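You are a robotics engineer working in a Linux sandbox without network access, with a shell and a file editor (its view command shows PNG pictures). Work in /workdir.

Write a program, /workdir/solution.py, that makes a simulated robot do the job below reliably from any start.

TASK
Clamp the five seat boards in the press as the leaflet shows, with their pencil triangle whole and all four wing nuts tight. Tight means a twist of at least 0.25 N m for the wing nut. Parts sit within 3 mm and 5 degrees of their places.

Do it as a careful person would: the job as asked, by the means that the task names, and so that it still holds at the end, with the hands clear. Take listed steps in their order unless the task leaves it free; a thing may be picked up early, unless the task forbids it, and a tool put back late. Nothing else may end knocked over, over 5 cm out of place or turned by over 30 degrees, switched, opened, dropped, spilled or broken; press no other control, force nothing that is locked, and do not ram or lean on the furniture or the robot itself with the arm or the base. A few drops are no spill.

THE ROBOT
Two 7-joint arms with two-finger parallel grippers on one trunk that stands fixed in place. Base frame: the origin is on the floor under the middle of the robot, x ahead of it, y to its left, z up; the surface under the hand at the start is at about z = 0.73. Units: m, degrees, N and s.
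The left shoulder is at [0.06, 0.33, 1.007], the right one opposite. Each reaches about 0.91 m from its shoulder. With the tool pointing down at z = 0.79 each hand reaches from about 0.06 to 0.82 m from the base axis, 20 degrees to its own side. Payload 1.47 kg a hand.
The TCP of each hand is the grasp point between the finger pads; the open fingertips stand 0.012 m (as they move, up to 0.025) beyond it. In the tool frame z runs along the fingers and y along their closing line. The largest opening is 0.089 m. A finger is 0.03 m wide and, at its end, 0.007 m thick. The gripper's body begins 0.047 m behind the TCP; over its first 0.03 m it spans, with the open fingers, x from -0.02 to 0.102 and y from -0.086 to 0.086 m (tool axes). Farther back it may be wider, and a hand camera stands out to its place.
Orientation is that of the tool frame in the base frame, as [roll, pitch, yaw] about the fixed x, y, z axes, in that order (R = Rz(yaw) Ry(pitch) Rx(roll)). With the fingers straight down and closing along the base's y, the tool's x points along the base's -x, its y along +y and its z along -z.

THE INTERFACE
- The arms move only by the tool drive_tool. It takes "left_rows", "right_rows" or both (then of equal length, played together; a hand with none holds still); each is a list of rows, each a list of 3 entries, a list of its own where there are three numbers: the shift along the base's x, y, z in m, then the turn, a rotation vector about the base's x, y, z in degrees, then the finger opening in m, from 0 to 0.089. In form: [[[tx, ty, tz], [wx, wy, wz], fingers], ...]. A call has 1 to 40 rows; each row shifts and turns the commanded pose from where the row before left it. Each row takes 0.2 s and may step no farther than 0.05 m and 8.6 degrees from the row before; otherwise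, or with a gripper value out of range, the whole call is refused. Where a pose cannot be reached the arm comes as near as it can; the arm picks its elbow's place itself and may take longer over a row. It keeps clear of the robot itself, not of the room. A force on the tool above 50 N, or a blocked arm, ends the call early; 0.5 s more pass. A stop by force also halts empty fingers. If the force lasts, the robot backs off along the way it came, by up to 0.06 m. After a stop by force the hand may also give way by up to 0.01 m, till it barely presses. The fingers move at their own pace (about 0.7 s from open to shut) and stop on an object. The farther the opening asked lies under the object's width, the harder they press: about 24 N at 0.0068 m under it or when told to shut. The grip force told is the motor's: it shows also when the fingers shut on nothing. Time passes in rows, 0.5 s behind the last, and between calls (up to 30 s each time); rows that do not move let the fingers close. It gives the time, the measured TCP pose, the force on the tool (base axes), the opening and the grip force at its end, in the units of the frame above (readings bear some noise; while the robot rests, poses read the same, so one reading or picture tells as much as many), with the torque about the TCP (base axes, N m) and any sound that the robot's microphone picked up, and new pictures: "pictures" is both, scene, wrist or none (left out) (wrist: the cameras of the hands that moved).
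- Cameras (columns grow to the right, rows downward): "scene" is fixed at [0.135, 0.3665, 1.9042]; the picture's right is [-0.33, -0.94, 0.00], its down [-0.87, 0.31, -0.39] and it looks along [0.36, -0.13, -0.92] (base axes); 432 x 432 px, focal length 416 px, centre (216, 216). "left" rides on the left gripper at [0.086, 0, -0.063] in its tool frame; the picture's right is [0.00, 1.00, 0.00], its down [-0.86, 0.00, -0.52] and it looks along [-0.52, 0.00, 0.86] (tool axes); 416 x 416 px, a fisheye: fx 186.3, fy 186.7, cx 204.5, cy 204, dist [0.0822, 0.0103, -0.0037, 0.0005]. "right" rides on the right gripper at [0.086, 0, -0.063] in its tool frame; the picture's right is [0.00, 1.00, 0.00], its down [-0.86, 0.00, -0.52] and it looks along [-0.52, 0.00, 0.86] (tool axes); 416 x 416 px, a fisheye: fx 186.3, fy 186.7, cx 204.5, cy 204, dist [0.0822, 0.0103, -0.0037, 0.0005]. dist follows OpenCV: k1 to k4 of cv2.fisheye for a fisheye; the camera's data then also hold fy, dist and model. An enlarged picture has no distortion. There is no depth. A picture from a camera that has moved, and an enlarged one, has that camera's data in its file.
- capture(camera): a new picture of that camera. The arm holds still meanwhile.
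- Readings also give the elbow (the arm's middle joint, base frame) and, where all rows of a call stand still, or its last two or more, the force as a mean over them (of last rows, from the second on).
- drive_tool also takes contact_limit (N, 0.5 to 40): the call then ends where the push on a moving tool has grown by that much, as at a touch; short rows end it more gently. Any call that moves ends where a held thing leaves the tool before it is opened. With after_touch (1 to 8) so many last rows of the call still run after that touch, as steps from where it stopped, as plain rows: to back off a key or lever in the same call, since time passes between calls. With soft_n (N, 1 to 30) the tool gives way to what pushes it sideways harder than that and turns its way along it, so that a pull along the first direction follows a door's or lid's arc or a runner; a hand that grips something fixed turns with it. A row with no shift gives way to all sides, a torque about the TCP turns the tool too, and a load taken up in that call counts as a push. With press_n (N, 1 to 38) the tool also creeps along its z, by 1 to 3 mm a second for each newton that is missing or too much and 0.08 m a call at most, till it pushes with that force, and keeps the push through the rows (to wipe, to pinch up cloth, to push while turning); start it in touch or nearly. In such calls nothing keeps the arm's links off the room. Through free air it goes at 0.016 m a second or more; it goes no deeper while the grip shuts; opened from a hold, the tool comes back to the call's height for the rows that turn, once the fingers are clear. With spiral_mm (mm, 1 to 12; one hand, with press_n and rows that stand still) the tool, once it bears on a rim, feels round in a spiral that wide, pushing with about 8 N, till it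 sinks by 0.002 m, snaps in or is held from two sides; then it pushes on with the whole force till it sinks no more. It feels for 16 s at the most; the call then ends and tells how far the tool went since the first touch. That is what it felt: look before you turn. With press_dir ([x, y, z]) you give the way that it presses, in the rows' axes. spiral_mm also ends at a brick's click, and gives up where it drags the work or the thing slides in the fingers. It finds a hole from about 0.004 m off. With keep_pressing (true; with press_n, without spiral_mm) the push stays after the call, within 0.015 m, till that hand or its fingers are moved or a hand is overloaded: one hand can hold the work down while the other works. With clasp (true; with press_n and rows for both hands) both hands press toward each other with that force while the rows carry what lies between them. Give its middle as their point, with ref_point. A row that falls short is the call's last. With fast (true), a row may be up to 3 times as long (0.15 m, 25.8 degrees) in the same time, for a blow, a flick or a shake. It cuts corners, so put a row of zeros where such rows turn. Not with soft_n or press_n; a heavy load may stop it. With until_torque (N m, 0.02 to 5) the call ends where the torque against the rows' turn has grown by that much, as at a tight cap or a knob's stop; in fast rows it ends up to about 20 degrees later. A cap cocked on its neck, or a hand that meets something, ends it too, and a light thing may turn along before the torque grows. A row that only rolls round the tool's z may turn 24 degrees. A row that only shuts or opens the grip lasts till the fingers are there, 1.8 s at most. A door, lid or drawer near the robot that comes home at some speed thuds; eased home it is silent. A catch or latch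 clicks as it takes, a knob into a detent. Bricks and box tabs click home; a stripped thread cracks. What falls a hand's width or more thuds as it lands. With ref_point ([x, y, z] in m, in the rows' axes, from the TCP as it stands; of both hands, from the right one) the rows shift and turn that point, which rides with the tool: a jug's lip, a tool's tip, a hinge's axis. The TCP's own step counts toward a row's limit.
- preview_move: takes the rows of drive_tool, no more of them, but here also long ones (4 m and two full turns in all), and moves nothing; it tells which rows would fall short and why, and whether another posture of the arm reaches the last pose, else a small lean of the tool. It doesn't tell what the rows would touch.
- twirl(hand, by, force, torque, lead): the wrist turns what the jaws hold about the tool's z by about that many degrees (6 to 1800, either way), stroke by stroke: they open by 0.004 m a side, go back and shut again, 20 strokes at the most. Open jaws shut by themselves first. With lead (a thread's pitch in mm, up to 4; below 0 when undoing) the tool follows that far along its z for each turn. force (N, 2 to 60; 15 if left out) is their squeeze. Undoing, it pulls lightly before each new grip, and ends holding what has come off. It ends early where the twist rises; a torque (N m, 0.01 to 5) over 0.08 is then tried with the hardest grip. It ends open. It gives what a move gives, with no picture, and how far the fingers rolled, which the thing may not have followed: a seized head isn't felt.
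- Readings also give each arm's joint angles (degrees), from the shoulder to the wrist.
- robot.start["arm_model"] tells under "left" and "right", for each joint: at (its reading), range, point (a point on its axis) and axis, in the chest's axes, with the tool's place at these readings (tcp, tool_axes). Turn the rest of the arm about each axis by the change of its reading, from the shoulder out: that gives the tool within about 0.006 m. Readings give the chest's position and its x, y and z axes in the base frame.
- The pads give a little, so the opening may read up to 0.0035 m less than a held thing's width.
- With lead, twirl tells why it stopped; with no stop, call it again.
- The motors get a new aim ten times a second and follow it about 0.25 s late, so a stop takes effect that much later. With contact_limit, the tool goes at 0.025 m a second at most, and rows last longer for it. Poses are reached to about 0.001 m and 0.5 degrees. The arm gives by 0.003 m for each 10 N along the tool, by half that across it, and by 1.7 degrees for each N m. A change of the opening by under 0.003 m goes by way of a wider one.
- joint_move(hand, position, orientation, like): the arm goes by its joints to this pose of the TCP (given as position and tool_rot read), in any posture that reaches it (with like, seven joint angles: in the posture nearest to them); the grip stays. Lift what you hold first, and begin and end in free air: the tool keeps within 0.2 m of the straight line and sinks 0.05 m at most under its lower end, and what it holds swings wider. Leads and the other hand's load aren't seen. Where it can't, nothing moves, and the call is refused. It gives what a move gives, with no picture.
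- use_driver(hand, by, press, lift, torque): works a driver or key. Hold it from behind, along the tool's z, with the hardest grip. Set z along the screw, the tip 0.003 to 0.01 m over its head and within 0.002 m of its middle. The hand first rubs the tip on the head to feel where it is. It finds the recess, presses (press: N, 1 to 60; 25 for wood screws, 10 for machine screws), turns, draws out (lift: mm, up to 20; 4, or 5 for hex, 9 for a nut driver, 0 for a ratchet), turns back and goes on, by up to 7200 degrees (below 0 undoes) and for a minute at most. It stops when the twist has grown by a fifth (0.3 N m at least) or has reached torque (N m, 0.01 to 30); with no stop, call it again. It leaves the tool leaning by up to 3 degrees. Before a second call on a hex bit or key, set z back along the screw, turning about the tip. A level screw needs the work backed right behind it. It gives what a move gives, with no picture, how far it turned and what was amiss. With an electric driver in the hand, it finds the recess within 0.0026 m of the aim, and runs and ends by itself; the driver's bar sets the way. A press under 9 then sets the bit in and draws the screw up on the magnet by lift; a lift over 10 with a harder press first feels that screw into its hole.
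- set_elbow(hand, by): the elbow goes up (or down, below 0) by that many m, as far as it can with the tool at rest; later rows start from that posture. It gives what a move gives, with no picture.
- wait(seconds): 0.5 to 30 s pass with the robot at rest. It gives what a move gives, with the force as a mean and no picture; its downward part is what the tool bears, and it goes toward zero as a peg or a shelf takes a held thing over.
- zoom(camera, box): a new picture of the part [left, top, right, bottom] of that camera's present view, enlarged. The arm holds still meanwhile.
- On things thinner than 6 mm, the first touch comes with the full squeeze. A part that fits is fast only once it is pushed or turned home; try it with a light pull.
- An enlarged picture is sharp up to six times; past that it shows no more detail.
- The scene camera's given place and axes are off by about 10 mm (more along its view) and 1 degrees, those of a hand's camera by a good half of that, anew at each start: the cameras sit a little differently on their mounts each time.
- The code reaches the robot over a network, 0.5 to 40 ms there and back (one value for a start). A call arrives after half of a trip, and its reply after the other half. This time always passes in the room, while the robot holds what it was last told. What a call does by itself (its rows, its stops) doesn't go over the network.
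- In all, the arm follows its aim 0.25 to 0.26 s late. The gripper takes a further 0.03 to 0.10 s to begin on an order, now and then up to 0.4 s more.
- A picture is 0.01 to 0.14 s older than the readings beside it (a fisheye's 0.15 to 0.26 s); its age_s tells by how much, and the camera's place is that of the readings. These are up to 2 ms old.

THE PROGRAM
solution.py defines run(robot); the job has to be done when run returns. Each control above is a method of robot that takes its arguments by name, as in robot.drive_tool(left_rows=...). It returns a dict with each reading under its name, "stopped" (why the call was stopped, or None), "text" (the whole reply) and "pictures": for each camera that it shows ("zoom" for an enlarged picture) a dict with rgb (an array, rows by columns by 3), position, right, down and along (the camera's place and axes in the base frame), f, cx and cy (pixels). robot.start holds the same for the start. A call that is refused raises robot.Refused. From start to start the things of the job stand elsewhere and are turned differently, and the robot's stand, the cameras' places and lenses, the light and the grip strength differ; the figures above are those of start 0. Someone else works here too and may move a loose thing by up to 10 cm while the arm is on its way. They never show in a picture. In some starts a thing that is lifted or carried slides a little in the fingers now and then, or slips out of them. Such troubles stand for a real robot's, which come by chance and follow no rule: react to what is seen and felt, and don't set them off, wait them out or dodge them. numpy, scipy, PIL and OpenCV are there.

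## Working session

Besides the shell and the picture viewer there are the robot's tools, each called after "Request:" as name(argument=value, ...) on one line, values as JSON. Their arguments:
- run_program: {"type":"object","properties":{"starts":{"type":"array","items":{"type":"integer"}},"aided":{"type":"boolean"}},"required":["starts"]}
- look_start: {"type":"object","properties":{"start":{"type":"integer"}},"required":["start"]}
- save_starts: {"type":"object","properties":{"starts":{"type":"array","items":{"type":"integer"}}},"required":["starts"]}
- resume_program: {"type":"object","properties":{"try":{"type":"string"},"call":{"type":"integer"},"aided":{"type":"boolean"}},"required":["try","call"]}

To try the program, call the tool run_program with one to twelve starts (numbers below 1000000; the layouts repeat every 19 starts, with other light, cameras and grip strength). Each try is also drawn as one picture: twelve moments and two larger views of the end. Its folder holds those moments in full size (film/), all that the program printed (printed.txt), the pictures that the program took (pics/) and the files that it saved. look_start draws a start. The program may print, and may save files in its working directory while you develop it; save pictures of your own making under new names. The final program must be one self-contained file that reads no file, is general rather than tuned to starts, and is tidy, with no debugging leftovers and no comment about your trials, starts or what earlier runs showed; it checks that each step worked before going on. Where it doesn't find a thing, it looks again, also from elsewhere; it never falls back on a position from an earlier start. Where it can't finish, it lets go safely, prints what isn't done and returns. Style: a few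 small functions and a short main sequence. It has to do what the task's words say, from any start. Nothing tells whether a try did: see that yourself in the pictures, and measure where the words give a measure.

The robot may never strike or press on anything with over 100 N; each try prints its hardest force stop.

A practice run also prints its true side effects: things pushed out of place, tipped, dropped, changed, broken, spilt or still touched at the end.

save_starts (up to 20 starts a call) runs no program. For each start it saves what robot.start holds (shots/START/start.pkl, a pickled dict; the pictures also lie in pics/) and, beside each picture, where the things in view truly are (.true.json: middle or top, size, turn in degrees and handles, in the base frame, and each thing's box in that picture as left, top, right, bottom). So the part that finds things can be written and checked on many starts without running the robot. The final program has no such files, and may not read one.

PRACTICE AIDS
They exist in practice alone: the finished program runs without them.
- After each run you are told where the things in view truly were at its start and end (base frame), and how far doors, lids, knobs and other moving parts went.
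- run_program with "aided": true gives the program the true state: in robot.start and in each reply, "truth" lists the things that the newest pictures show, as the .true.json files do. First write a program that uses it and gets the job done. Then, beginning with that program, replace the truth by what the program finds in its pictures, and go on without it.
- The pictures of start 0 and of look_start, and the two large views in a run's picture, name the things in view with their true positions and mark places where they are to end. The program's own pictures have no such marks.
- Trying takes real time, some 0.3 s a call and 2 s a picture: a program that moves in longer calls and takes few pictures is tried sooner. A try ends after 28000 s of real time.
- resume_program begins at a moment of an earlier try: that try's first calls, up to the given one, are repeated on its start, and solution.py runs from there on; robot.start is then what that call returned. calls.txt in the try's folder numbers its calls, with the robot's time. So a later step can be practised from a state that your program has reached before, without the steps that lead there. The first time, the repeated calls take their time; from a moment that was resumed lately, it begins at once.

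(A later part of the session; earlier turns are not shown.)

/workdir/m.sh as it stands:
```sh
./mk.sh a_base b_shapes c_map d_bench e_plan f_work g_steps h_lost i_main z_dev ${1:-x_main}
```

```bash
cd /workdir; cat src/g_steps.py src/i_main.py; ls runs/032_start312; tail -150 runs/032_start312/calls.txt | cut -c1-220
```

```text
# ---------------------------------------------------------------- the steps of the leaflet

def press_for(bench, hand, pose):
    """A pose at the press, as this hand's own camera places the press."""
    return hand.press @ bench.press.inverse() @ pose


def part_at(bench, kind, goals):
    """The part of this kind that has been put at one of the goals, or has fallen there, or None."""
    bench.goals = goals
    return next((part for part in bench.parts if part.kind is kind and (
        part.lies_at(goals) or part.placed and np.linalg.norm(part.pose.p - goals[0].p) < 0.06)), None)


def put_in(bench, kind, goals, way_in):
    """Fetch a part, put it at one of the goals in the given way, and see that it is there."""
    hold, goal = fetch(bench, at_hand(bench, kind), goals)
    part, goal = hold.part, press_for(bench, hold.hand, goal)
    for _ in range(3):
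        if way_in(hold, goal):
            hold.release(release_opening(kind, hold.grip))
            part.pose, part.hand = goal, hold.hand
            leeway = 0.0022 if kind is WEDGE else 0.004
            if not sighted(bench, hold.hand, part, 0.005, 0.45) or not part.lies_at([goal], leeway):
                raise Trouble(f"the {kind.name} is not seen in its place")
            bench.handled = None
            return part
        hold.check()
    raise Trouble(f"the {kind.name} does not go into its place")


def lay(bench, kind, places, way_in):
    goals = [bench.press @ place for place in places]
    part = part_at(bench, kind, goals) or put_in(bench, kind, goals, way_in)
    part.place(goals[0].p[2])


def into_tray(hold, goal):
    """Dip the board's near end into the tray, draw it to the wall, and lower the far end."""
    goal = goal @ Pose(-0.0012 * X)
    tilted = goal.turned(turn(-goal.R[:, 1], 4), goal(-0.11 * X)).shifted(0.003 * Z)
    hold.bring(tilted.shifted(0.007 * X + 0.014 * Z))
    way = [tilted.shifted(0.007 * X), tilted, goal.shifted(0.003 * Z)]
    return hold.hand.feel(*map(hold.tool_for, way), limit=18, step=0.003) and hold.lower(goal, 5) < 0.0035


def into_gap(hold, goal):
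    """Press the wedge down beside the last board and slide it to the middle of its gap."""
    hold.bring(goal.shifted(0.024 * Z))
    if hold.lower(goal, 15, 0.002) > 0.002:
        return False
    for _ in range(4):
        miss = goal.inverse()(hold.pose.p)[0]
        log('   centring', mm(miss), hold.hand.force)
        if abs(miss) < 0.0006:
            break
        hold.hand.feel(hold.hand.pose.shifted(-miss * goal.R[:, 0]), limit=10, step=0.001)
    return True


def over_stud(hold, goal):
    """Lower the part's hole over the stud, feeling round for it if the part bears on the tip."""
    on_tip = goal.shifted((TABLE + STUD_TOP - goal.p[2]) * Z)
    hold.bring(on_tip.shifted(0.006 * Z))
    if hold.part.kind is BAR:
        find_both_studs(hold, on_tip.shifted(-0.007 * Z))
    if hold.lower(goal, 4) < 0.01:
        return True
    hold.hand.bear_down(8, spiral_mm=4)
    log('   spiral', mm(hold.pose.p - goal.p), hold.hand.force)
    return hold.lower(hold.pose.shifted((goal.p[2] - hold.pose.p[2]) * Z), 6) < 0.01


def find_both_studs(hold, dipped):
    """Dip the bar on to the studs. An end that bears on its stud's tip is swung to and fro about
    the other stud, so that it drops in."""
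    hand, free = hold.hand, hold.hand.torque
    hand.move(hold.tool_for(dipped), step=0.003)
    for swing in (0.8, 1.4):
        tipping = (hand.torque - free) @ dipped.R[:, 1]
        log('   dipped', round(tipping, 3), hand.force, mm(hold.pose.p - dipped.p), turn_between(dipped.R, hold.pose.R).round(1))
        if abs(tipping) > 0.1:
            other = dipped(np.sign(tipping) * STUDS[0][1] * X)
            angles = swing * np.sin(np.linspace(0, 2 * np.pi, 21))
            hand.move(*[hold.tool_for(dipped.turned(turn(Z, angle), other)) for angle in angles])


def board_home(bench, kind):
    edge = TRAY[1] / 2 - sum(BOARD_WIDTHS[:BOARDS.index(kind)])
    return bench.press @ flat(0, edge - kind.size[1] / 2, FLOOR)


def lay_board(bench, kind, following):
    """Lay a board into the tray, a little to the right of its home, and push it home."""
    if not any(part.placed and part.kind is following for part in bench.parts):
        home, gap = board_home(bench, kind), 0.016 if following is WEDGE else 0.024
        part = (part_at(bench, kind, [home @ Pose(-y * Y) for y in np.arange(0, 0.2, 0.002)])
                or put_in(bench, kind, [home @ Pose(-gap * Y)], into_tray))
        part.place(home.p[2])
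        close_gap(bench, part, home)


def close_gap(bench, part, home):
    """Push a board in the tray to the left, against the wall or the board before it."""
    pushes = 0
    while (gap := -home.inverse()(part.pose.p)[1]) > 0.0012:
        if pushes == 3 or not push_board(bench, part, home, gap):
            raise Trouble(f"{part.kind.name} does not slide home")
        pushes += 1


def push_board(bench, part, home, gap):
    """Push with the shut fingers, in the tray or over its rim. Returns whether the board is seen then."""
    left, beside = home.R[:, 1], -gap - part.kind.size[1] / 2 - 0.021
    hands = sorted(bench.hands, key=lambda hand: hand is not part.hand)
    for height, hand in itertools.product((0.005, RIM - FLOOR + 0.002), hands):
        pose = Pose(home((0, beside, height + fingertip(0))), tool_axes(home.yaw - 90 * hand.side))
        if can_stroke(hand, pose, (gap + 0.005) * left, bench.boxes(part)):
            break
    else:
        return False
    bench.use(hand)
    travel(bench, hand, pose.shifted(0.02 * Z), 0.0)
    hand.feel(pose, pose.shifted((gap + 0.025) * left), limit=6, step=0.003)
    log('   pushed', hand.name, mm(hand.pose.p - pose.p - (gap + 0.005) * left), hand.force)
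    part.pose = home.shifted(np.clip((hand.pose.p - pose.p) @ left - gap - 0.006, -gap, 0) * left)
    hand.shift(-0.003 * left)
    travel(bench, hand, within_reach(hand, Pose(home((0, -0.06, 0.11)), hand.pose.R)), 0.07)
    seen = sighted(bench, hand, part, 0.005, 0.5)
    part.pose = bench.press @ hand.press.inverse() @ part.pose
    log('   gap', mm(home.inverse()(part.pose.p)))
    return seen


# ---------------------------------------------------------------- the wing nuts

def screwed(pose, stud, degrees):
    """The pose, turned clockwise about the stud and lowered as the thread leads."""
    return pose.turned(turn(Z, -degrees), stud).shifted(-degrees / 360 * PITCH * Z)


def wring(hand, stud, degrees, **options):
    """Turn the tool about the stud, as far as the arm can follow, and rest. Returns how far it went."""
    before, angles = hand.heading, np.linspace(0, degrees, int(np.ceil(degrees / 5)) + 1)[1:]
    poses = list(itertools.takewhile(hand.reaches, (screwed(hand.pose, stud, angle) for angle in angles)))
    hand.drive(poses + poses[-1:] * 3, **options)
    log('   wring', round(degrees, 1), round(before - hand.heading, 1), 'twist', round(twist(hand, stud), 3), hand.torque, hand.force, hand.width, mm(hand.pose.p - stud))
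    return before - hand.heading


def start_nut(bench, goals, perched):
    """Turn a wing nut on to the stud till it holds against a light pull. `perched` is a nut
    that sits loose on the stud's tip, or None."""
    nuts, places = ([perched], [perched.pose]) if perched else (at_hand(bench, NUT), goals)
    hold, goal = fetch(bench, nuts, places)
    hand, nut = hold.hand, hold.part
    goal = press_for(bench, hand, flat(*goals[0].p, goal.yaw))
    if not perched:
        hold.bring(goal.shifted(0.01 * Z), 0.005)
    for _ in range(3):
        hold.lower(goal.shifted(-0.001 * Z), 2.5, 0.002)
        hand.bear_down(6, spiral_mm=3)
        log('   spiral', mm(hold.pose.p - goal.p), hand.force, hand.stopped)
        wring(hand, goal.p, 50, press_n=4, press_dir=[0, 0, -1])
        seated = hand.pose
        hand.feel(seated.shifted(0.006 * Z), limit=12, step=0.002)
        log('   pull', mm(hold.pose.p - goal.p), mm(hand.pose.p - seated.p), hand.force)
        hold.check()
        if hand.pose.p[2] < seated.p[2] + 0.0012:
            nut.pose = flat(*goal.p[:2], goal.p[2] - 0.0015, hold.pose.yaw)
            nut.placed, nut.hand, bench.hold = True, hand, None
            hand.fingers(CLEAR_OF_WINGS)
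            return nut
        hand.settle(hold.tool_for(goal.shifted(0.008 * Z)))
    raise Trouble("the wing nut does not take the thread")


def astride(bench, nut, spare):
    """Put the open fingers astride a nut's wings, leaning the hand only as its reach demands.
    Returns that pose of the tool and how far the wrist can turn the nut from there."""
    hand = nut.hand
    arm = hand.arm_bearing(nut.pose.p)
    ahead = 30 + wrap(nut.pose.yaw - arm - 30, 180)
    for lean in range(0, 36, 2):
        R = tool_axes(arm + ahead, turn(Z, arm) @ (0, -lean, 0))
        height = 0.0168 + 0.0085 * np.tan(np.radians(lean))
        pose = Pose(nut.pose.p + height * Z - (fingertip(0.01) - 0.004) * R[:, 2], R)
        if hand.stretch(pose) < ARM_SPAN - spare:
            break
    if np.linalg.norm(hand.pose.p - pose.p) > 0.02:
        bench.use(hand)
        travel(bench, hand, pose.shifted(0.02 * Z), CLEAR_OF_WINGS)
    if not hand.pose.is_near(pose, 0.003, 5):
        hand.settle(pose)
    return pose, min(ahead + 90, 180)


def rolls(pose, degrees):
    """Poses a row apart that roll the tool about its own axis."""
    angles = np.linspace(0, degrees, int(abs(degrees) / 23) + 2)[1:]
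    return [pose @ Pose(R=turn(Z, angle)) for angle in angles]


def run_down(bench, nut):
    """Spin a nut nearly down to its washer, half a turn at a time, in a loose grip."""
    hand, play = nut.hand, 14
    while (left := (nut.pose.p[2] - TABLE - NUT_SEAT) / PITCH * 360 - 60) > 1:
        bench.handled = nut
        start, room = astride(bench, nut, 0.008)
        stroke = min(left, room)
        forth = rolls(start, stroke + play)
        back = rolls(forth[-1], -180 - play) if stroke < left else []
        openings = [CLEAR_OF_WINGS] + [0.011] * (len(forth) + 3) + [CLEAR_OF_WINGS] * 20
        nut.pose = screwed(nut.pose, nut.pose.p, stroke)
        if not hand.drive([start] * 2 + forth + forth[-1:] * 3 + back + back[-1:], openings):
            raise Trouble(f"the {hand.name} hand was stopped: {hand.stopped}")
    if bench.handled is nut:
        hand.shift(0.03 * Z)
        reckoned = nut.pose
        if not sighted(bench, hand, nut, 0.002, 0.45):
            raise Trouble("the wing nut is not seen down on its washer")
        nut.pose, bench.handled = reckoned, None


def screw_on(bench, stud):
    goals = [bench.press @ flat(*stud, STUD_TOP - 0.001, yaw) for yaw in range(0, 360, 10)]
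    nut = part_at(bench, NUT, goals)
    run_down(bench, nut if nut and nut.placed else start_nut(bench, goals, nut))


def pinched_twist(hand, stud):
    """The torque with which the shut fingers turn the nut on this stud."""
    if not 0.002 < hand.width < 0.012:
        raise Trouble("the wing nut is not between the fingers")
    return hand.torque[2] + np.cross(hand.pose.p - stud, hand.force)[2]


def tighten(bench, nut):
    """Turn a nut on by about a quarter turn at most, in steps that shrink as the twist grows.
    Returns whether it bears the full twist at rest and was nearly that tight before."""
    hand, stud, bench.handled = nut.hand, nut.pose.p, nut
    hand.settle(astride(bench, nut, 0.03)[0], 0.001)
    hand.fingers(0)
    log('   clamp', hand.width, hand.force, hand.torque)
    turned, steps = 0, 0
    while (lack := TIGHT - pinched_twist(hand, stud)) > 0 and turned < 85 and steps < 16:
        turned += wring(hand, stud, np.clip(lack / 0.035, 2, 12) if steps else 2)
        steps += 1
    log('   tightened', round(turned, 1), steps, round(TIGHT - lack, 2))
    nut.pose = screwed(nut.pose, stud, turned)
    hand.fingers(CLEAR_OF_WINGS)
    bench.handled = None
    return lack <= 0 and turned < 8


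def tighten_all(bench):
    """Go round the nuts till four in a row are tight, so that the bars come down level."""
    nuts = [part for part in bench.parts if part.kind is NUT and part.placed]
    nuts.sort(key=lambda nut: nut.hand.name)
    in_a_row = 0
    for nut in nuts * 10:
        in_a_row = in_a_row + 1 if tighten(bench, nut) else 0
        if in_a_row == len(STUDS):
            return
    raise Trouble("the wing nuts do not get tight")


def assemble(bench):
    """Do the leaflet's steps in their order, passing over those that are done."""
    for kind, following in itertools.pairwise(BOARDS + [WEDGE]):
        lay_board(bench, kind, following)
    lay(bench, WEDGE, [flat(0, (WEDGE.size[1] - TRAY[1]) / 2, FLOOR, yaw) for yaw in (0, 180)], into_gap)
    for x in (0.075, -0.075):
        lay(bench, BAR, [flat(x, 0, FLOOR + 0.02, yaw) for yaw in (90, -90)], over_stud)
    for stud in STUDS:
        lay(bench, WASHER, [flat(*stud, FLOOR + 0.046, yaw) for yaw in range(0, 360, 10)], over_stud)
    for stud in STUDS:
        screw_on(bench, stud)
    tighten_all(bench)
# ---------------------------------------------------------------- the job

def attempt(step, *arguments):
    """Run a step. Returns what went wrong, or None; no fault may leave a part in the air."""
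    try:
        step(*arguments)
    except Exception as trouble:
        log('TROUBLE', trouble, '@', where(trouble))
        return str(trouble) or type(trouble).__name__
    return None


def do_job(bench, after_trouble):
    if after_trouble:
        let_go(bench)
    if not all(hand.press for hand in bench.hands):
        get_bearings(bench)
        find_parts(bench, STOCK, surveys())
    elif after_trouble:
        take_stock(bench)
    assemble(bench)


def report(bench, trouble):
    placed = collections.Counter(part.kind for part in bench.parts if part.placed)
    left = [kind.name for kind in (collections.Counter(STOCK) - placed).elements()]
    print(f"Not finished: {trouble}.")
    print(f"Not yet in place: {', '.join(left) or 'nothing'}. The wing nuts are not yet tight.")


def run(robot):
    bench, troubles = Bench(robot), []
    while trouble := attempt(do_job, bench, bool(troubles)):
        troubles.append(trouble)
        if len(troubles) == 40 or troubles[-6:] == [trouble] * 6:
            report(bench, trouble)
            break
    for _ in range(3):
        attempt(let_go, bench)
    for hand in bench.hands:
        attempt(park, bench, hand)
calls.txt
film
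film.png
pics
printed.txt
solution.py
829 1645.7 s drive_tool
830 1647.0 s drive_tool
831 1648.5 s drive_tool
832 1649.4 s drive_tool
833 1653.0 s drive_tool
834 1658.5 s drive_tool
835 1659.4 s drive_tool
836 1660.3 s drive_tool
837 1661.8 s drive_tool
838 1663.2 s drive_tool
839 1664.5 s drive_tool
840 1665.8 s drive_tool
841 1667.9 s drive_tool
842 1669.9 s drive_tool
843 1674.5 s drive_tool
844 1675.4 s drive_tool
845 1676.3 s drive_tool
846 1677.8 s drive_tool
847 1679.1 s drive_tool
848 1680.8 s drive_tool
849 1682.4 s drive_tool
850 1683.9 s drive_tool
851 1685.7 s drive_tool
852 1686.8 s drive_tool
853 1687.9 s drive_tool
854 1694.0 s drive_tool
855 1694.1 s zoom
856 1698.2 s drive_tool
857 1698.2 s zoom
858 1702.4 s drive_tool
859 1702.4 s zoom
860 1715.4 s drive_tool
861 1715.5 s capture
862 1719.4 s drive_tool
863 1720.7 s joint_move
864 1724.0 s drive_tool
865 1725.2 s drive_tool
866 1726.1 s drive_tool
867 1727.4 s drive_tool
868 1728.7 s drive_tool
869 1730.8 s drive_tool
870 1731.7 s drive_tool
871 1732.6 s drive_tool
872 1734.1 s drive_tool
873 1735.4 s drive_tool
874 1736.8 s drive_tool
875 1737.7 s drive_tool
876 1741.2 s drive_tool
877 1746.5 s drive_tool
878 1747.7 s drive_tool
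879 1748.6 s drive_tool
880 1749.9 s drive_tool
881 1751.2 s drive_tool
882 1752.5 s drive_tool
883 1757.0 s drive_tool
884 1758.0 s drive_tool
885 1758.9 s drive_tool
886 1760.2 s drive_tool
887 1761.5 s drive_tool
888 1763.2 s drive_tool
889 1764.7 s drive_tool
890 1766.3 s drive_tool
891 1767.8 s drive_tool
892 1768.8 s drive_tool
893 1769.9 s drive_tool
894 1771.2 s drive_tool
895 1777.5 s drive_tool
896 1777.6 s zoom
897 1781.7 s drive_tool
898 1781.7 s zoom
899 1785.8 s drive_tool
900 1785.9 s zoom
901 1798.4 s drive_tool
902 1798.4 s capture
903 1802.3 s drive_tool
904 1803.7 s joint_move
905 1807.0 s drive_tool
906 1807.9 s drive_tool
907 1808.8 s drive_tool
908 1809.7 s drive_tool
909 1811.0 s drive_tool
910 1812.4 s drive_tool
911 1814.3 s drive_tool
912 1815.4 s drive_tool
913 1816.3 s drive_tool
914 1817.2 s drive_tool
915 1818.5 s drive_tool
916 1819.8 s drive_tool
917 1820.8 s drive_tool
918 1824.7 s drive_tool
919 1829.8 s drive_tool
920 1830.9 s drive_tool
921 1831.8 s drive_tool
922 1833.2 s drive_tool
923 1834.5 s drive_tool
924 1836.0 s drive_tool
925 1840.5 s drive_tool
926 1841.5 s drive_tool
927 1842.4 s drive_tool
928 1843.7 s drive_tool
929 1845.0 s drive_tool
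930 1846.7 s drive_tool
931 1848.4 s drive_tool
932 1850.0 s drive_tool
933 1851.5 s drive_tool
934 1853.0 s drive_tool
935 1854.5 s drive_tool
936 1855.8 s drive_tool
937 1861.5 s drive_tool
938 1861.5 s zoom
939 1865.7 s drive_tool
940 1865.7 s zoom
941 1869.8 s drive_tool
942 1869.8 s zoom
943 1882.4 s drive_tool
944 1882.4 s capture
945 1886.3 s drive_tool
946 1887.7 s joint_move
947 1891.0 s drive_tool
948 1892.1 s drive_tool
949 1893.2 s drive_tool
950 1894.6 s drive_tool
951 1896.2 s drive_tool
952 1898.1 s drive_tool
953 1899.0 s drive_tool
954 1899.9 s drive_tool
955 1901.2 s drive_tool
956 1902.5 s drive_tool
957 1903.5 s drive_tool
958 1907.4 s drive_tool
959 1912.5 s drive_tool
960 1913.6 s drive_tool
961 1914.5 s drive_tool
962 1915.9 s drive_tool
963 1917.2 s drive_tool
964 1918.5 s drive_tool
965 1923.0 s drive_tool
966 1923.9 s drive_tool
967 1924.8 s drive_tool
968 1926.2 s drive_tool
969 1927.5 s drive_tool
970 1929.2 s drive_tool
971 1930.9 s drive_tool
972 1932.4 s drive_tool
973 1933.9 s drive_tool
974 1935.0 s drive_tool
975 1936.2 s drive_tool
976 1937.2 s drive_tool
977 1941.5 s drive_tool
978 1943.1 s joint_move
```

View /workdir/runs/032_start312/film.png

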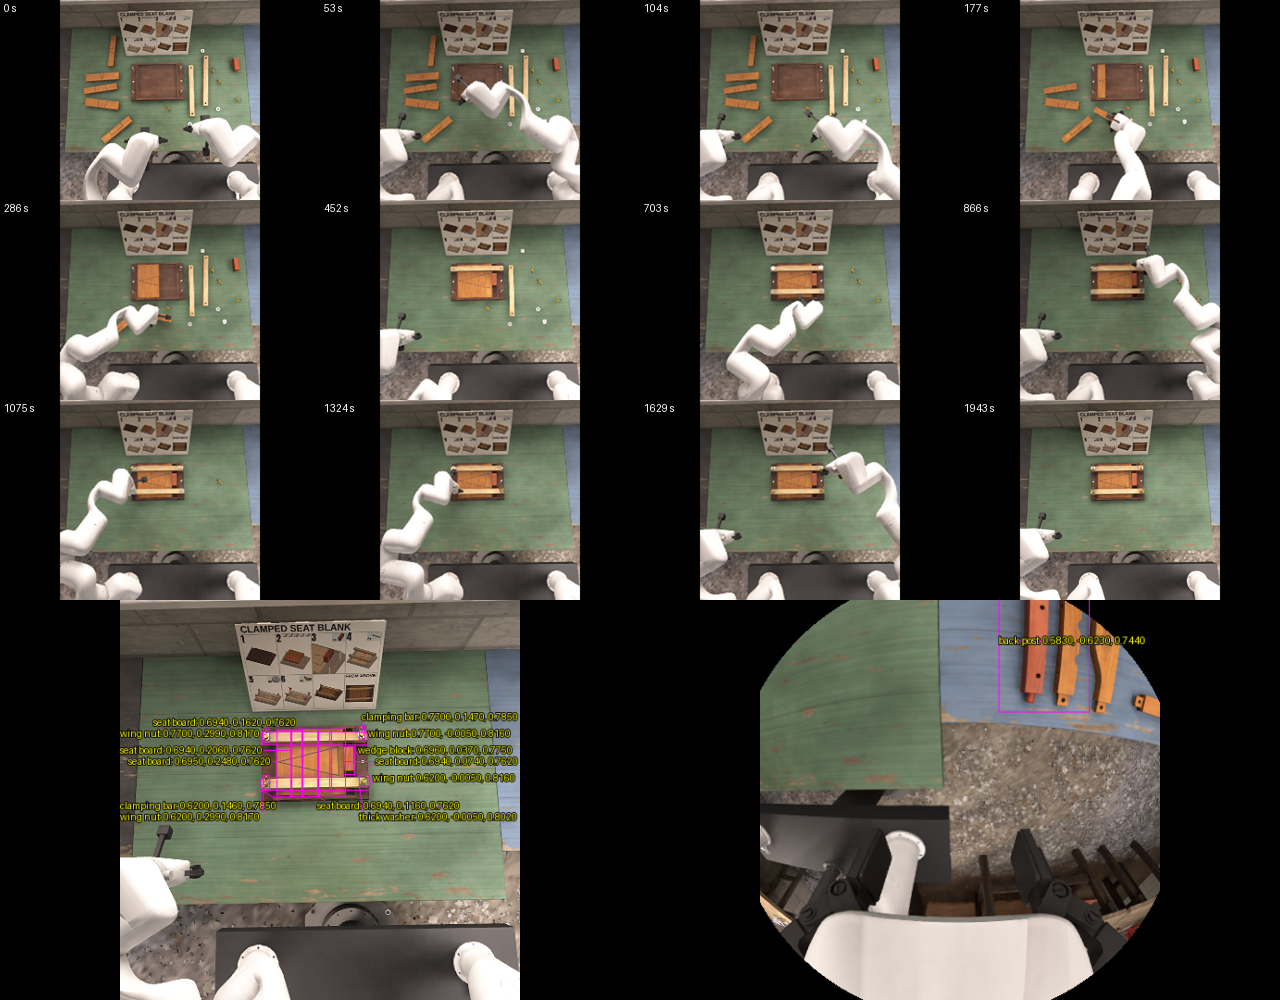

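```bash
cd /workdir; ls runs/032_start312/pics | tail -60 | tr '\n' ' '; grep -n "zoom\|capture\|joint_move" runs/032_start312/calls.txt | tail -50 | tr '\n' ';'; cat mont.py; cat src/x_main.py src/z_dev.py
```

```text
496_zoom.json 496_zoom.png 523_zoom.json 523_zoom.png 529_zoom.json 529_zoom.png 532_zoom.json 532_zoom.png 558_zoom.json 558_zoom.png 560_zoom.json 560_zoom.png 563_zoom.json 563_zoom.png 570_zoom.json 570_zoom.png 575_zoom.json 575_zoom.png 578_zoom.json 578_zoom.png 605_zoom.json 605_zoom.png 610_zoom.json 610_zoom.png 613_zoom.json 613_zoom.png 638_zoom.json 638_zoom.png 833_zoom.json 833_zoom.png 835_zoom.json 835_zoom.png 837_zoom.json 837_zoom.png 840_right.json 840_right.png 876_zoom.json 876_zoom.png 878_zoom.json 878_zoom.png 880_zoom.json 880_zoom.png 883_right.json 883_right.png 919_zoom.json 919_zoom.png 921_zoom.json 921_zoom.png 923_zoom.json 923_zoom.png 926_right.json 926_right.png 961_zoom.json 961_zoom.png 963_zoom.json 963_zoom.png 965_zoom.json 965_zoom.png 967_right.json 967_right.png 423:423 666.9 s zoom;428:428 671.8 s zoom;430:430 675.1 s zoom;433:433 678.2 s zoom;436:436 685.5 s zoom;441:441 691.3 s zoom;445:445 700.5 s zoom;448:448 703.4 s zoom;473:473 816.0 s zoom;476:476 822.1 s joint_move;478:478 826.2 s zoom;481:481 829.4 s zoom;505:505 937.1 s zoom;507:507 942.9 s zoom;510:510 946.0 s zoom;517:517 960.7 s zoom;521:521 970.0 s zoom;524:524 973.2 s zoom;549:549 1075.4 s zoom;552:552 1081.2 s joint_move;554:554 1085.3 s zoom;557:557 1088.5 s zoom;580:580 1193.1 s zoom;583:583 1199.4 s joint_move;639:639 1302.9 s joint_move;665:665 1347.3 s joint_move;771:771 1524.5 s zoom;773:773 1528.7 s zoom;775:775 1532.8 s zoom;777:777 1545.5 s capture;813:813 1607.8 s zoom;815:815 1611.9 s zoom;817:817 1616.1 s zoom;819:819 1628.6 s capture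;855:855 1694.1 s zoom;857:857 1698.2 s zoom;859:859 1702.4 s zoom;861:861 1715.5 s capture;863:863 1720.7 s joint_move;896:896 1777.6 s zoom;898:898 1781.7 s zoom;900:900 1785.9 s zoom;902:902 1798.4 s capture;904:904 1803.7 s joint_move;938:938 1861.5 s zoom;940:940 1865.7 s zoom;942:942 1869.8 s zoom;944:944 1882.4 s capture;946:946 1887.7 s joint_move;978:978 1943.1 s joint_move;import sys
from PIL import Image, ImageDraw
def mont(files,out,cols=2,scale=1.0,label=True):
    ims=[Image.open(f).convert('RGB') for f in files]
    ims=[i.resize((int(i.width*scale),int(i.height*scale)),Image.LANCZOS) for i in ims]
    w=max(i.width for i in ims);h=max(i.height for i in ims)
    rows=(len(ims)+cols-1)//cols
    M=Image.new('RGB',(w*cols,h*rows))
    for k,i in enumerate(ims):
        M.paste(i,((k%cols)*w,(k//cols)*h))
        if label: ImageDraw.Draw(M).text(((k%cols)*w+2,(k//cols)*h+2),'/'.join(files[k].split('/')[-3:]),fill=(255,0,255))
    M.save(out)
if __name__=='__main__':
    mont(sys.argv[4:],sys.argv[1],int(sys.argv[2]),float(sys.argv[3]))
class Cap(BaseException): pass
def where(e):
    if not isinstance(e, Trouble): log(traceback.format_exc()); print('EXC', repr(e)[:80], end='; ')
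    bench = DEV['bench']
    if bench.fixtures and all(h.press for h in bench.hands): dump(bench, f"t{DEV['calls']}")
    print('T', sum(p.placed for p in bench.parts), 'F' if 'forced' in str(e) else 'SLIP' if 'left the tool' in str(e) else str(e).replace('the ', '')[:36], end='; ')
    DEV['n'] = DEV.get('n', 0) + 1
    if DEV['n'] > 16 or DEV['clock'] > 4500: raise Cap('dev cap')
    return ' '.join(f.name for f in traceback.extract_tb(e.__traceback__)[2:])
START = int(os.getcwd().split('start')[-1].split('/')[0]) if 'start' in os.getcwd() else 0
RNG = np.random.default_rng(START)
_drive = Hand.drive
def dropping_drive(self, poses, openings=None, **options):
    hold = DEV['bench'].hold
    if hold and not hasattr(hold, 'fate'):
        hold.fate = RNG.random() < DEV.get('rate', {}).get(hold.part.kind.name.split()[0], 0) and DEV.get('budget', 0) > 0
    if hold and hold.fate and self.opening == 0 and len(poses) > 12 and not options:
        k = max(3, int(RNG.uniform(0.5, 1.0) * len(poses))); hold.fate = False; DEV['budget'] -= 1
        w = self.width + 0.005
        _drive(self, poses[:k + 1], [0] * (k - 1) + [w] * 2)
        _drive(self, [self.pose] * 3, [0] * 3)
        self.stopped = 'the held thing left the tool (forced)'; log('FORCED DROP', show(hold.pose))
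        return False
    return _drive(self, poses, openings, **options)
Hand.drive = dropping_drive
_part_at = part_at
def part_at(bench, kind, goals):
    part = _part_at(bench, kind, goals)
    if not part:
        k = sum(p.placed for p in bench.parts); dump(bench, f'step{k}'); log('STEP', k, kind.name)
    return part
_Bench = Bench
def Bench(robot):
    DEV['bench'] = _Bench(robot); return DEV['bench']
hook('tighten_all', lambda out, bench: (dump(bench, 'end'), print('done', DEV['clock'])))
def _count(*a):
    DEV['hunts'] = DEV.get('hunts', 0) + 1
    if DEV['hunts'] > 28: raise Cap('hunt cap')
hook('hunt', _count)
_run = run
def run(robot):
    if 1000 <= START < 2000:
        DEV.update(budget=7, rate=dict(board=0.2, wedge=0.5, bar=0.4, washer=0.3, wing=0.4))
    try:
        _run(Spy(robot))
        if 2000 <= START < 3000: measure(DEV['bench'])
    except (Exception, Cap) as e:
        log(traceback.format_exc()); print('ERR', repr(e))
# ---- development hooks
import pickle, time, traceback, os
np.set_printoptions(precision=4, suppress=True, linewidth=200)
DEV = dict(calls=0, clock=0, truth={}, bench=None, views=[])
LOGF = open('log.txt', 'w'); JOINTS = open('joints.txt', 'w')
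def log(*a):
    print(f"[{DEV['calls']} {DEV['clock']:.0f}s]", *a, file=LOGF, flush=True)
class Spy:
    def __init__(self, robot):
        self.r = robot; self.start = robot.start; self.Refused = robot.Refused
    def __getattr__(self, name):
        f = getattr(self.r, name)
        def call(**k):
            out = f(**k); DEV['calls'] += 1; DEV['clock'] = out.get('clock', DEV['clock'])
            T = out.get('truth')
            if T: DEV['last'] = T['things'] if isinstance(T, dict) else T
            if out.get('stopped'): log('   stop:', out['stopped'][:90].replace('the force on the tool changed by as much as was asked', 'touch'))
            if name in ('drive_tool', 'joint_move'):
                h = k.get('hand') or ('left' if 'left_rows' in k else 'right')
                print(DEV['calls'], h, out[h + '_position'], out[h + '_tool_rot'], out[h + '_joint angles'], out[h + '_width'], file=JOINTS, flush=True)
                for line in out['text'].split('\n'):
                    if 'out of reach' in line or 'sound' in line or 'heard' in line: log('   NOTE', line[:200])
            for key in out:
                if 'sound' in key and out[key]: log('   sound:', out[key])
            return out
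        return call
def mm(v): return np.round(np.asarray(v) * 1000, 1).tolist()
def show(p): return f"{mm(p.p)} yaw {p.yaw:.1f} tilt {np.degrees(np.arccos(min(1, abs(p.R[2, 2])))):.1f}"
def drawn(v, shape, pose, boxes=()):
    im = v.rgb.copy()
    e = pose(shape.edges(pose.inverse()(v.eye))); e = e[v.sees(e, boxes).all(1)]
    for a, b in v.project(e):
        cv2.line(im, tuple(((a * .75 + b * .25) * 16).astype(int)), tuple(((a * .25 + b * .75) * 16).astype(int)), (255, 0, 255), 1, cv2.LINE_AA, 4)
    return im
def save_fit(tag, views, kind, pose, score, boxes=()):
    os.makedirs('fits', exist_ok=True)
    im = np.hstack([drawn(v, kind.shape, pose, boxes) for v in views])
    cv2.imwrite(f"fits/{DEV['calls']:04d}_{tag}_{kind.name.replace(' ', '')}_{score:.2f}.jpg", im[..., ::-1])
def hook(name, after):
    f = globals()[name]
    def g(*a, **k):
        out = f(*a, **k); after(out, *a, **k); return out
    globals()[name] = g
def _located(out, views, kind, model, spans, boxes=(), trust=0):
    DEV['views'].append((DEV['calls'], views, kind, out, boxes))
hook('locate', _located)
def flush_fit(tag):
    if DEV['views']:
        c, views, kind, out, boxes = max([v for v in DEV['views'] if v[2] is DEV['views'][-1][2]], key=lambda v: v[3][1])
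        save_fit(tag, views, kind, *out, boxes); DEV['views'].clear()
        return f'{kind.name} {out[1]:.2f} {show(out[0])}'
hook('examine', lambda out, bench, hand, kind, pose: log('examine', flush_fit('ex')))
hook('sighted', lambda out, bench, hand, part, *a, **k: log('sighted', out, flush_fit('si')))
hook('calibrate', lambda out, bench, hand, press: log('calibrate', hand.name, round(out, 2), show(hand.press), mm(hand.mount)))
hook('survey', lambda out, bench, hand, spot, heading=0: log('survey', hand.name, spot, heading, len(bench.parts)))
def dump(bench, name):
    state = dict(parts=[(p.kind.name, p.pose.p, p.pose.R, p.placed) for p in bench.parts],
                 fixtures=[(b.pose.p, b.pose.R, b.half) for b in bench.fixtures], press=(bench.press.p, bench.press.R),
                 hands=[(h.mount, h.press.p, h.press.R, h.shoulder, h.lens.__dict__ | dict(tool=(h.lens.tool.p, h.lens.tool.R))) for h in bench.hands], calls=DEV['calls'])
    os.makedirs('state', exist_ok=True); pickle.dump(state, open(f'state/{name}.pkl', 'wb'))
def desc(p):
    g = p.grip
    return f"{p.part.kind.name} {p.hand.name} pitch {np.degrees(np.arcsin(g.pose.R[2,0])):.0f} at {mm(g.pose.p)} open {g.opening:.3f} skew {np.linalg.norm(turn_between(g.pose.R, g.approach.R)):.0f} from {show(p.part.pose)}"
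def restore(robot, path):
    s = pickle.load(open(path, 'rb')); start = dict(robot.start)
    first = pickle.load(open('/workdir/shots/0/start.pkl', 'rb'))
    start['arm_model'] = first['arm_model']; start['pictures'] = first['pictures']; start.setdefault('chest position', first['chest position'])
    spy = Spy(robot); spy.start = start
    b = Bench(spy); DEV['calls'] = s['calls']; b.press = Pose(*s['press'])
    b.fixtures = [Box(Pose(p, R), -h, h) for p, R, h in s['fixtures']]
    kinds = {k.name: k for k in STOCK}
    for n, p, R, placed in s['parts']:
        b.parts.append(Part(kinds[n], Pose(p, R))); b.parts[-1].placed = placed
    for h, (m, p, R, sh, lens) in zip(b.hands, s['hands']):
        h.mount, h.press, h.shoulder = m, Pose(p, R), sh
        h.lens.__dict__.update(lens); h.lens.tool = Pose(*lens['tool']); h.green = greenest(h.lens.rgb); h.lens.green = h.green; h.opening = min(h.width, WIDE_OPEN)
    return b

def twist(hand, stud): return hand.torque[2] + np.cross(hand.pose.p - stud, hand.force)[2]
def measure(bench):
    for nut in sorted([p for p in bench.parts if p.kind is NUT], key=lambda n: n.hand.name):
        hand, stud = nut.hand, nut.pose.p
        hand.settle(astride(bench, nut, 0.03)[0], 0.001)
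        hand.fingers(0)
        h0, out = hand.heading, []
        for k in range(6):
            hand.drive([screwed(hand.pose, stud, 1.2)] * 5)
            out.append((round(h0 - hand.heading, 1), round(float(twist(hand, stud)), 2)))
            if out[-1][1] > 0.6: break
        print(' |', hand.name[0], ' '.join(f'{a}:{t}' for a, t in out), end='')
        hand.fingers(CLEAR_OF_WINGS); hand.shift(0.04 * Z)
```

```bash
cd /workdir; ./m.sh; python mont.py m.png 4 0.7 runs/032_start312/pics/{833,835,837,876,878,880,919,961}_zoom.png; cat src/h_lost.py | sed -n 150,274p
```

```text
2290 solution.py
    hand = min(bench.hands, key=lambda hand: abs(np.linalg.norm(hand.shoulder - spot) - 0.5))
    views, boxes, length = [], bench.boxes(*but), kind.size[0]
    for heading in (-110, 0, 110)[::hand.side]:
        aim_at(bench, hand, spot, heading, 0.24 + 0.35 * length, 25)
        views.append(hand.zoom(circle(0.1 + length / 2, spot, 12)))
    fits = [(support, *fitted(views, kind, pose, boxes))
            for pose, support in Swarm(views, kind, spot, boxes).likely_poses()]
    fits = [fit for fit in fits if not any(known.box.contains(fit[2](kind.middle))
                                           for known in bench.parts if known not in but)]
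    if not fits:
        return None
    support, score, pose = max(fits, key=lambda fit: fit[0] * fit[1])
    if kind is BAR:
        ends = [hand.zoom(end, 12) for end in np.split(kind.box(pose).corners(), 2) if hand.sees(end.mean(0))]
        rolled = [pose.turned(turn(pose.R[:, 0], roll), pose(kind.middle)) for roll in (0, 90)]
        pose = max((fitted(views + ends, kind, guess, boxes) for guess in rolled), key=lambda fit: fit[0])[1]
        log('   rolls', [round(fitted(views + ends, kind, guess, boxes)[0], 2) for guess in rolled], len(ends))
    log('HUNT', kind.name, mm(spot), round(support, 2), round(score, 2), show(pose), save_fit('hunt', views, kind, pose, score))
    if support < 0.35 or score < (0.55 if kind is NUT else 0.78):
        return None
    part = Part(kind, right_way_round(views, kind, pose, boxes))
    return flat(*part.pose.p[:2], TABLE, part.pose.yaw) if part.lies_on_table() else part.pose


def find_missing(bench, kind, near):
    """Search the table and the press for a part, from a place outwards."""
    spots = [bench.press((x, y, 0.02)) for x in (-0.28, -0.1, 0.08, 0.24)
             for y in np.arange(-0.54, 0.55, 0.18) if x < 0.2 or abs(y) > 0.3]
    for k, spot in enumerate(sorted(spots, key=lambda spot: np.linalg.norm(spot - near))):
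        if k in (0, 6):
            find_parts(bench, [kind], surveys()[:5] if k == 0 else surveys()[5:])
        if not bench.missing(kind):
            return
        pose = hunt(bench, kind, spot)
        if pose:
            bench.parts.append(Part(kind, pose, True))


def find_again(bench, part):
    """Bring up to date what is known of a part that may have fallen or been moved."""
    stands_tall = part.kind.size[0] > 0.1 and part.rest > 0
    spot = np.r_[part.middle[:2], max(TABLE + 0.02, part.middle[2] * stands_tall)]
    pose = hunt(bench, part.kind, spot, part)
    bench.handled = None
    if pose is None:
        bench.forget(part)
        find_missing(bench, part.kind, spot)
    elif part.placed and np.linalg.norm((pose.p - part.pose.p)[:2]) < 0.004 and pose.R[2, 2] > 0.95:
        part.pose = flat(*part.pose.p, pose.yaw)
    else:
        part.pose, part.placed, part.certain = pose, False, True


# ---------------------------------------------------------------- mending

def let_go(bench):
    """Lay down whatever is held, on a free place if there is a way to one, and lift the hands off."""
    hold, bench.hold = bench.hold, None
    if hold:
        part, hand = hold.part, hold.hand
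        part.pose = hold.pose
        for poses in free_places(bench, part, part.kind.rests[part.rest]) if hold.holds() else ():
            way = puts(hand, part.kind, hold.grip, poses, bench.boxes(part))
            if way:
                bench.hold = hold if hold.tries else None
                hold.tries -= 1
                travel(bench, hand, hold.tool_for(way[1].shifted(0.025 * Z)), None, part, hold.held)
                hand.feel(hand.pose.shifted(-0.04 * Z), limit=3)
                part.pose, bench.hold = hold.pose, None
                break
    for hand in bench.hands:
        if hand.pose.p[2] < TABLE + 0.16 or hand.opening == 0:
            hand.fingers(min(hand.width + 0.008, WIDE_OPEN))
            hand.drive(hand.route(within_reach(hand, hand.pose.shifted(0.05 * Z)), step=0.02))


def put_right(bench, part):
    """Make one move that brings a fallen part nearer to lying upright on the table."""
    finals = turning_plans(bench, part) if part.rest else None
    plan = finals and direct_plan(bench, [part], finals)
    if plan:
        log('TURN', desc(plan), show(plan.goal))
        relay(bench, plan)
    elif not bring_nearer(bench, part, finals):
        bench.handled = part
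        raise Trouble(f"the {part.kind.name} cannot be taken from where it lies")


def tidy_up(bench):
    """Find the part that was last handled, and lay out whatever has fallen."""
    for _ in range(10):
        if bench.handled:
            find_again(bench, bench.handled)
        for part in bench.loose():
            if part.kind is not NUT and part.lies_at(bench.goals):
                part.place(bench.goals[0].p[2])
        fallen = [part for part in bench.loose() if not (part.lies_on_table() or part.lies_at(bench.goals))]
        if not fallen:
            return
        put_right(bench, max(fallen, key=lambda part: part.middle[2]))
    raise Trouble("a fallen part does not come to lie upright")


def at_hand(bench, kind):
    """The parts of a kind that lie ready on the table; they are searched for if there are none."""
    if all(part.stranded for part in bench.loose(kind)):
        find_missing(bench, kind, bench.press.p)
        tidy_up(bench)
    if not bench.loose(kind):
        raise Trouble(f"no {kind.name} is found")
    return bench.loose(kind)


def take_stock(bench):
    """Get back to a known state after a trouble."""
    spot = bench.handled.middle if bench.handled else bench.press.p
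    tidy_up(bench)
    hand = min(bench.hands, key=lambda hand: abs(np.linalg.norm(hand.shoulder - spot) - 0.5))
    survey(bench, hand, spot)
    find_parts(bench, STOCK, surveys()[:5])
    placed = [part for part in bench.parts if part.placed]
    if placed and all(part.kind in BOARDS for part in placed):
        last = max(placed, key=lambda part: BOARDS.index(part.kind))
        aim_at(bench, bench.hands[0], last.pose.p, 0, 0.3)
        sighted(bench, bench.hands[0], last, 0.015)
```

View /workdir/m.png

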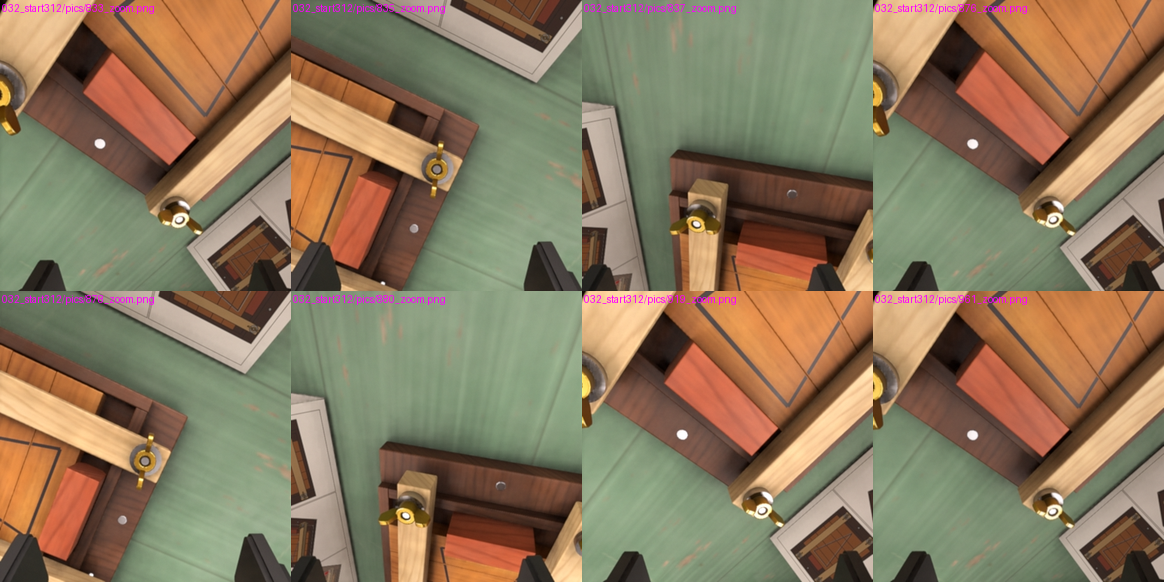

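Request:
run_program(starts=[312,2003], aided=false)

```text
start 312: the program ran to its end; ended at 1860 s after 959 calls; force stops 0; side effects: none; picture: runs/033_start312/film.png
truly, at the start (base frame, m): seat board middle [0.735, 0.513, 0.74], turned 3.0 degrees; seat board middle [0.917, 0.45, 0.74], turned -95.0 degrees; seat board middle [0.554, 0.509, 0.74], turned -8.0 degrees; seat board middle [0.655, 0.523, 0.74], turned -172.0 degrees; seat board middle [0.385, 0.41, 0.74], turned -141.0 degrees; wedge block middle [0.797, -0.372, 0.753], turned -87.0 degrees; clamping bar middle [0.63, -0.075, 0.743], turned -1.0 degrees; clamping bar middle [0.695, -0.171, 0.743], turned -4.0 degrees; thick washer middle [0.506, -0.244, 0.734], turned 56.0 degrees; thick washer middle [0.413, -0.058, 0.734], turned -122.0 degrees; thick washer middle [0.424, -0.281, 0.734], turned -126.0 degrees; thick washer middle [0.906, -0.164, 0.734], turned 13.0 degrees; wing nut middle [0.515, 0.08, 0.741], turned 42.0 degrees; wing nut middle [0.766, -0.225, 0.741], turned 172.0 degrees; wing nut middle [0.686, -0.262, 0.741], turned -140.0 degrees; wing nut middle [0.563, -0.38, 0.741], turned -75.0 degrees
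truly, at the end (base frame, m): seat board middle [0.694, 0.248, 0.762], turned -90.0 degrees; seat board middle [0.694, 0.206, 0.762], turned -90.0 degrees; seat board middle [0.695, 0.162, 0.762], turned -90.0 degrees; seat board middle [0.694, 0.116, 0.762], turned -90.0 degrees; seat board middle [0.694, 0.074, 0.762], turned -90.0 degrees; wedge block middle [0.695, 0.036, 0.775], turned -90.0 degrees; clamping bar middle [0.619, 0.148, 0.785], turned 90.0 degrees; clamping bar middle [0.77, 0.147, 0.785], turned -90.0 degrees; thick washer middle [0.621, 0.299, 0.802], turned 109.0 degrees; thick washer middle [0.771, 0.299, 0.802], turned -76.0 degrees; thick washer middle [0.77, -0.006, 0.802], turned -92.0 degrees; thick washer middle [0.621, -0.005, 0.802], turned 81.0 degrees; wing nut middle [0.77, 0.299, 0.817], turned -19.0 degrees; wing nut middle [0.77, -0.005, 0.816], turned 180.0 degrees; wing nut middle [0.62, -0.005, 0.816], turned 153.0 degrees; wing nut middle [0.62, 0.299, 0.817], turned 153.0 degrees
T 16 wing nut is not between fingers; T 16 wing nut is not between fingers; T 16 wing nut is not between fingers; T 16 wing nut is not between fingers; T 16 wing nut is not between fingers; T 16 wing nut is not between fingers; Not finished: the wing nut is not between the fingers.
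Not yet in place: nothing. The wing nuts are not yet tight.

start 2003: the program ran to its end; ended at 2010 s after 1037 calls; force stops 0; side effects: none; picture: runs/033_start2003/film.png
truly, at the start (base frame, m): seat board middle [0.735, 0.513, 0.74], turned 3.0 degrees; seat board middle [0.917, 0.45, 0.74], turned -95.0 degrees; seat board middle [0.554, 0.509, 0.74], turned -8.0 degrees; seat board middle [0.655, 0.523, 0.74], turned -172.0 degrees; seat board middle [0.386, 0.41, 0.74], turned -141.0 degrees; wedge block middle [0.797, -0.373, 0.753], turned -87.0 degrees; clamping bar middle [0.63, -0.075, 0.743], turned -1.0 degrees; clamping bar middle [0.695, -0.171, 0.743], turned -4.0 degrees; thick washer middle [0.506, -0.244, 0.734], turned 56.0 degrees; thick washer middle [0.413, -0.058, 0.734], turned -122.0 degrees; thick washer middle [0.424, -0.282, 0.734], turned -126.0 degrees; thick washer middle [0.906, -0.164, 0.734], turned 13.0 degrees; wing nut middle [0.515, 0.08, 0.741], turned 42.0 degrees; wing nut middle [0.766, -0.225, 0.741], turned 172.0 degrees; wing nut middle [0.686, -0.262, 0.741], turned -140.0 degrees; wing nut middle [0.563, -0.38, 0.741], turned -75.0 degrees
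truly, at the end (base frame, m): seat board middle [0.695, 0.248, 0.762], turned -90.0 degrees; seat board middle [0.694, 0.206, 0.762], turned -90.0 degrees; seat board middle [0.694, 0.162, 0.762], turned -90.0 degrees; seat board middle [0.694, 0.116, 0.762], turned -90.0 degrees; seat board middle [0.694, 0.074, 0.762], turned -90.0 degrees; wedge block middle [0.696, 0.037, 0.775], turned -90.0 degrees; clamping bar middle [0.619, 0.146, 0.785], turned 90.0 degrees; clamping bar middle [0.77, 0.146, 0.785], turned 90.0 degrees; thick washer middle [0.621, 0.299, 0.802], turned 109.0 degrees; thick washer middle [0.77, 0.299, 0.802], turned -77.0 degrees; thick washer middle [0.771, -0.005, 0.802], turned -92.0 degrees; thick washer middle [0.62, -0.005, 0.802], turned 96.0 degrees; wing nut middle [0.77, 0.299, 0.817], turned -18.0 degrees; wing nut middle [0.77, -0.005, 0.816], turned -178.0 degrees; wing nut middle [0.62, -0.005, 0.816], turned 144.0 degrees; wing nut middle [0.62, 0.299, 0.817], turned 156.0 degrees
T 6 SLIP; T 16 wing nut is not between fingers; T 16 wing nut is not between fingers; T 16 wing nut is not between fingers; T 16 wing nut is not between fingers; T 16 wing nut is not between fingers; T 16 wing nut is not between fingers; Not finished: the wing nut is not between the fingers.
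Not yet in place: nothing. The wing nuts are not yet tight.
 | l 0.8:0.7 | l 0.9:0.68 | r 1.0:0.53 2.0:0.61 | r 1.1:-0.02 2.3:-0.03 3.5:-0.01 4.8:0.05 5.8:0.04 7.2:0.07
```

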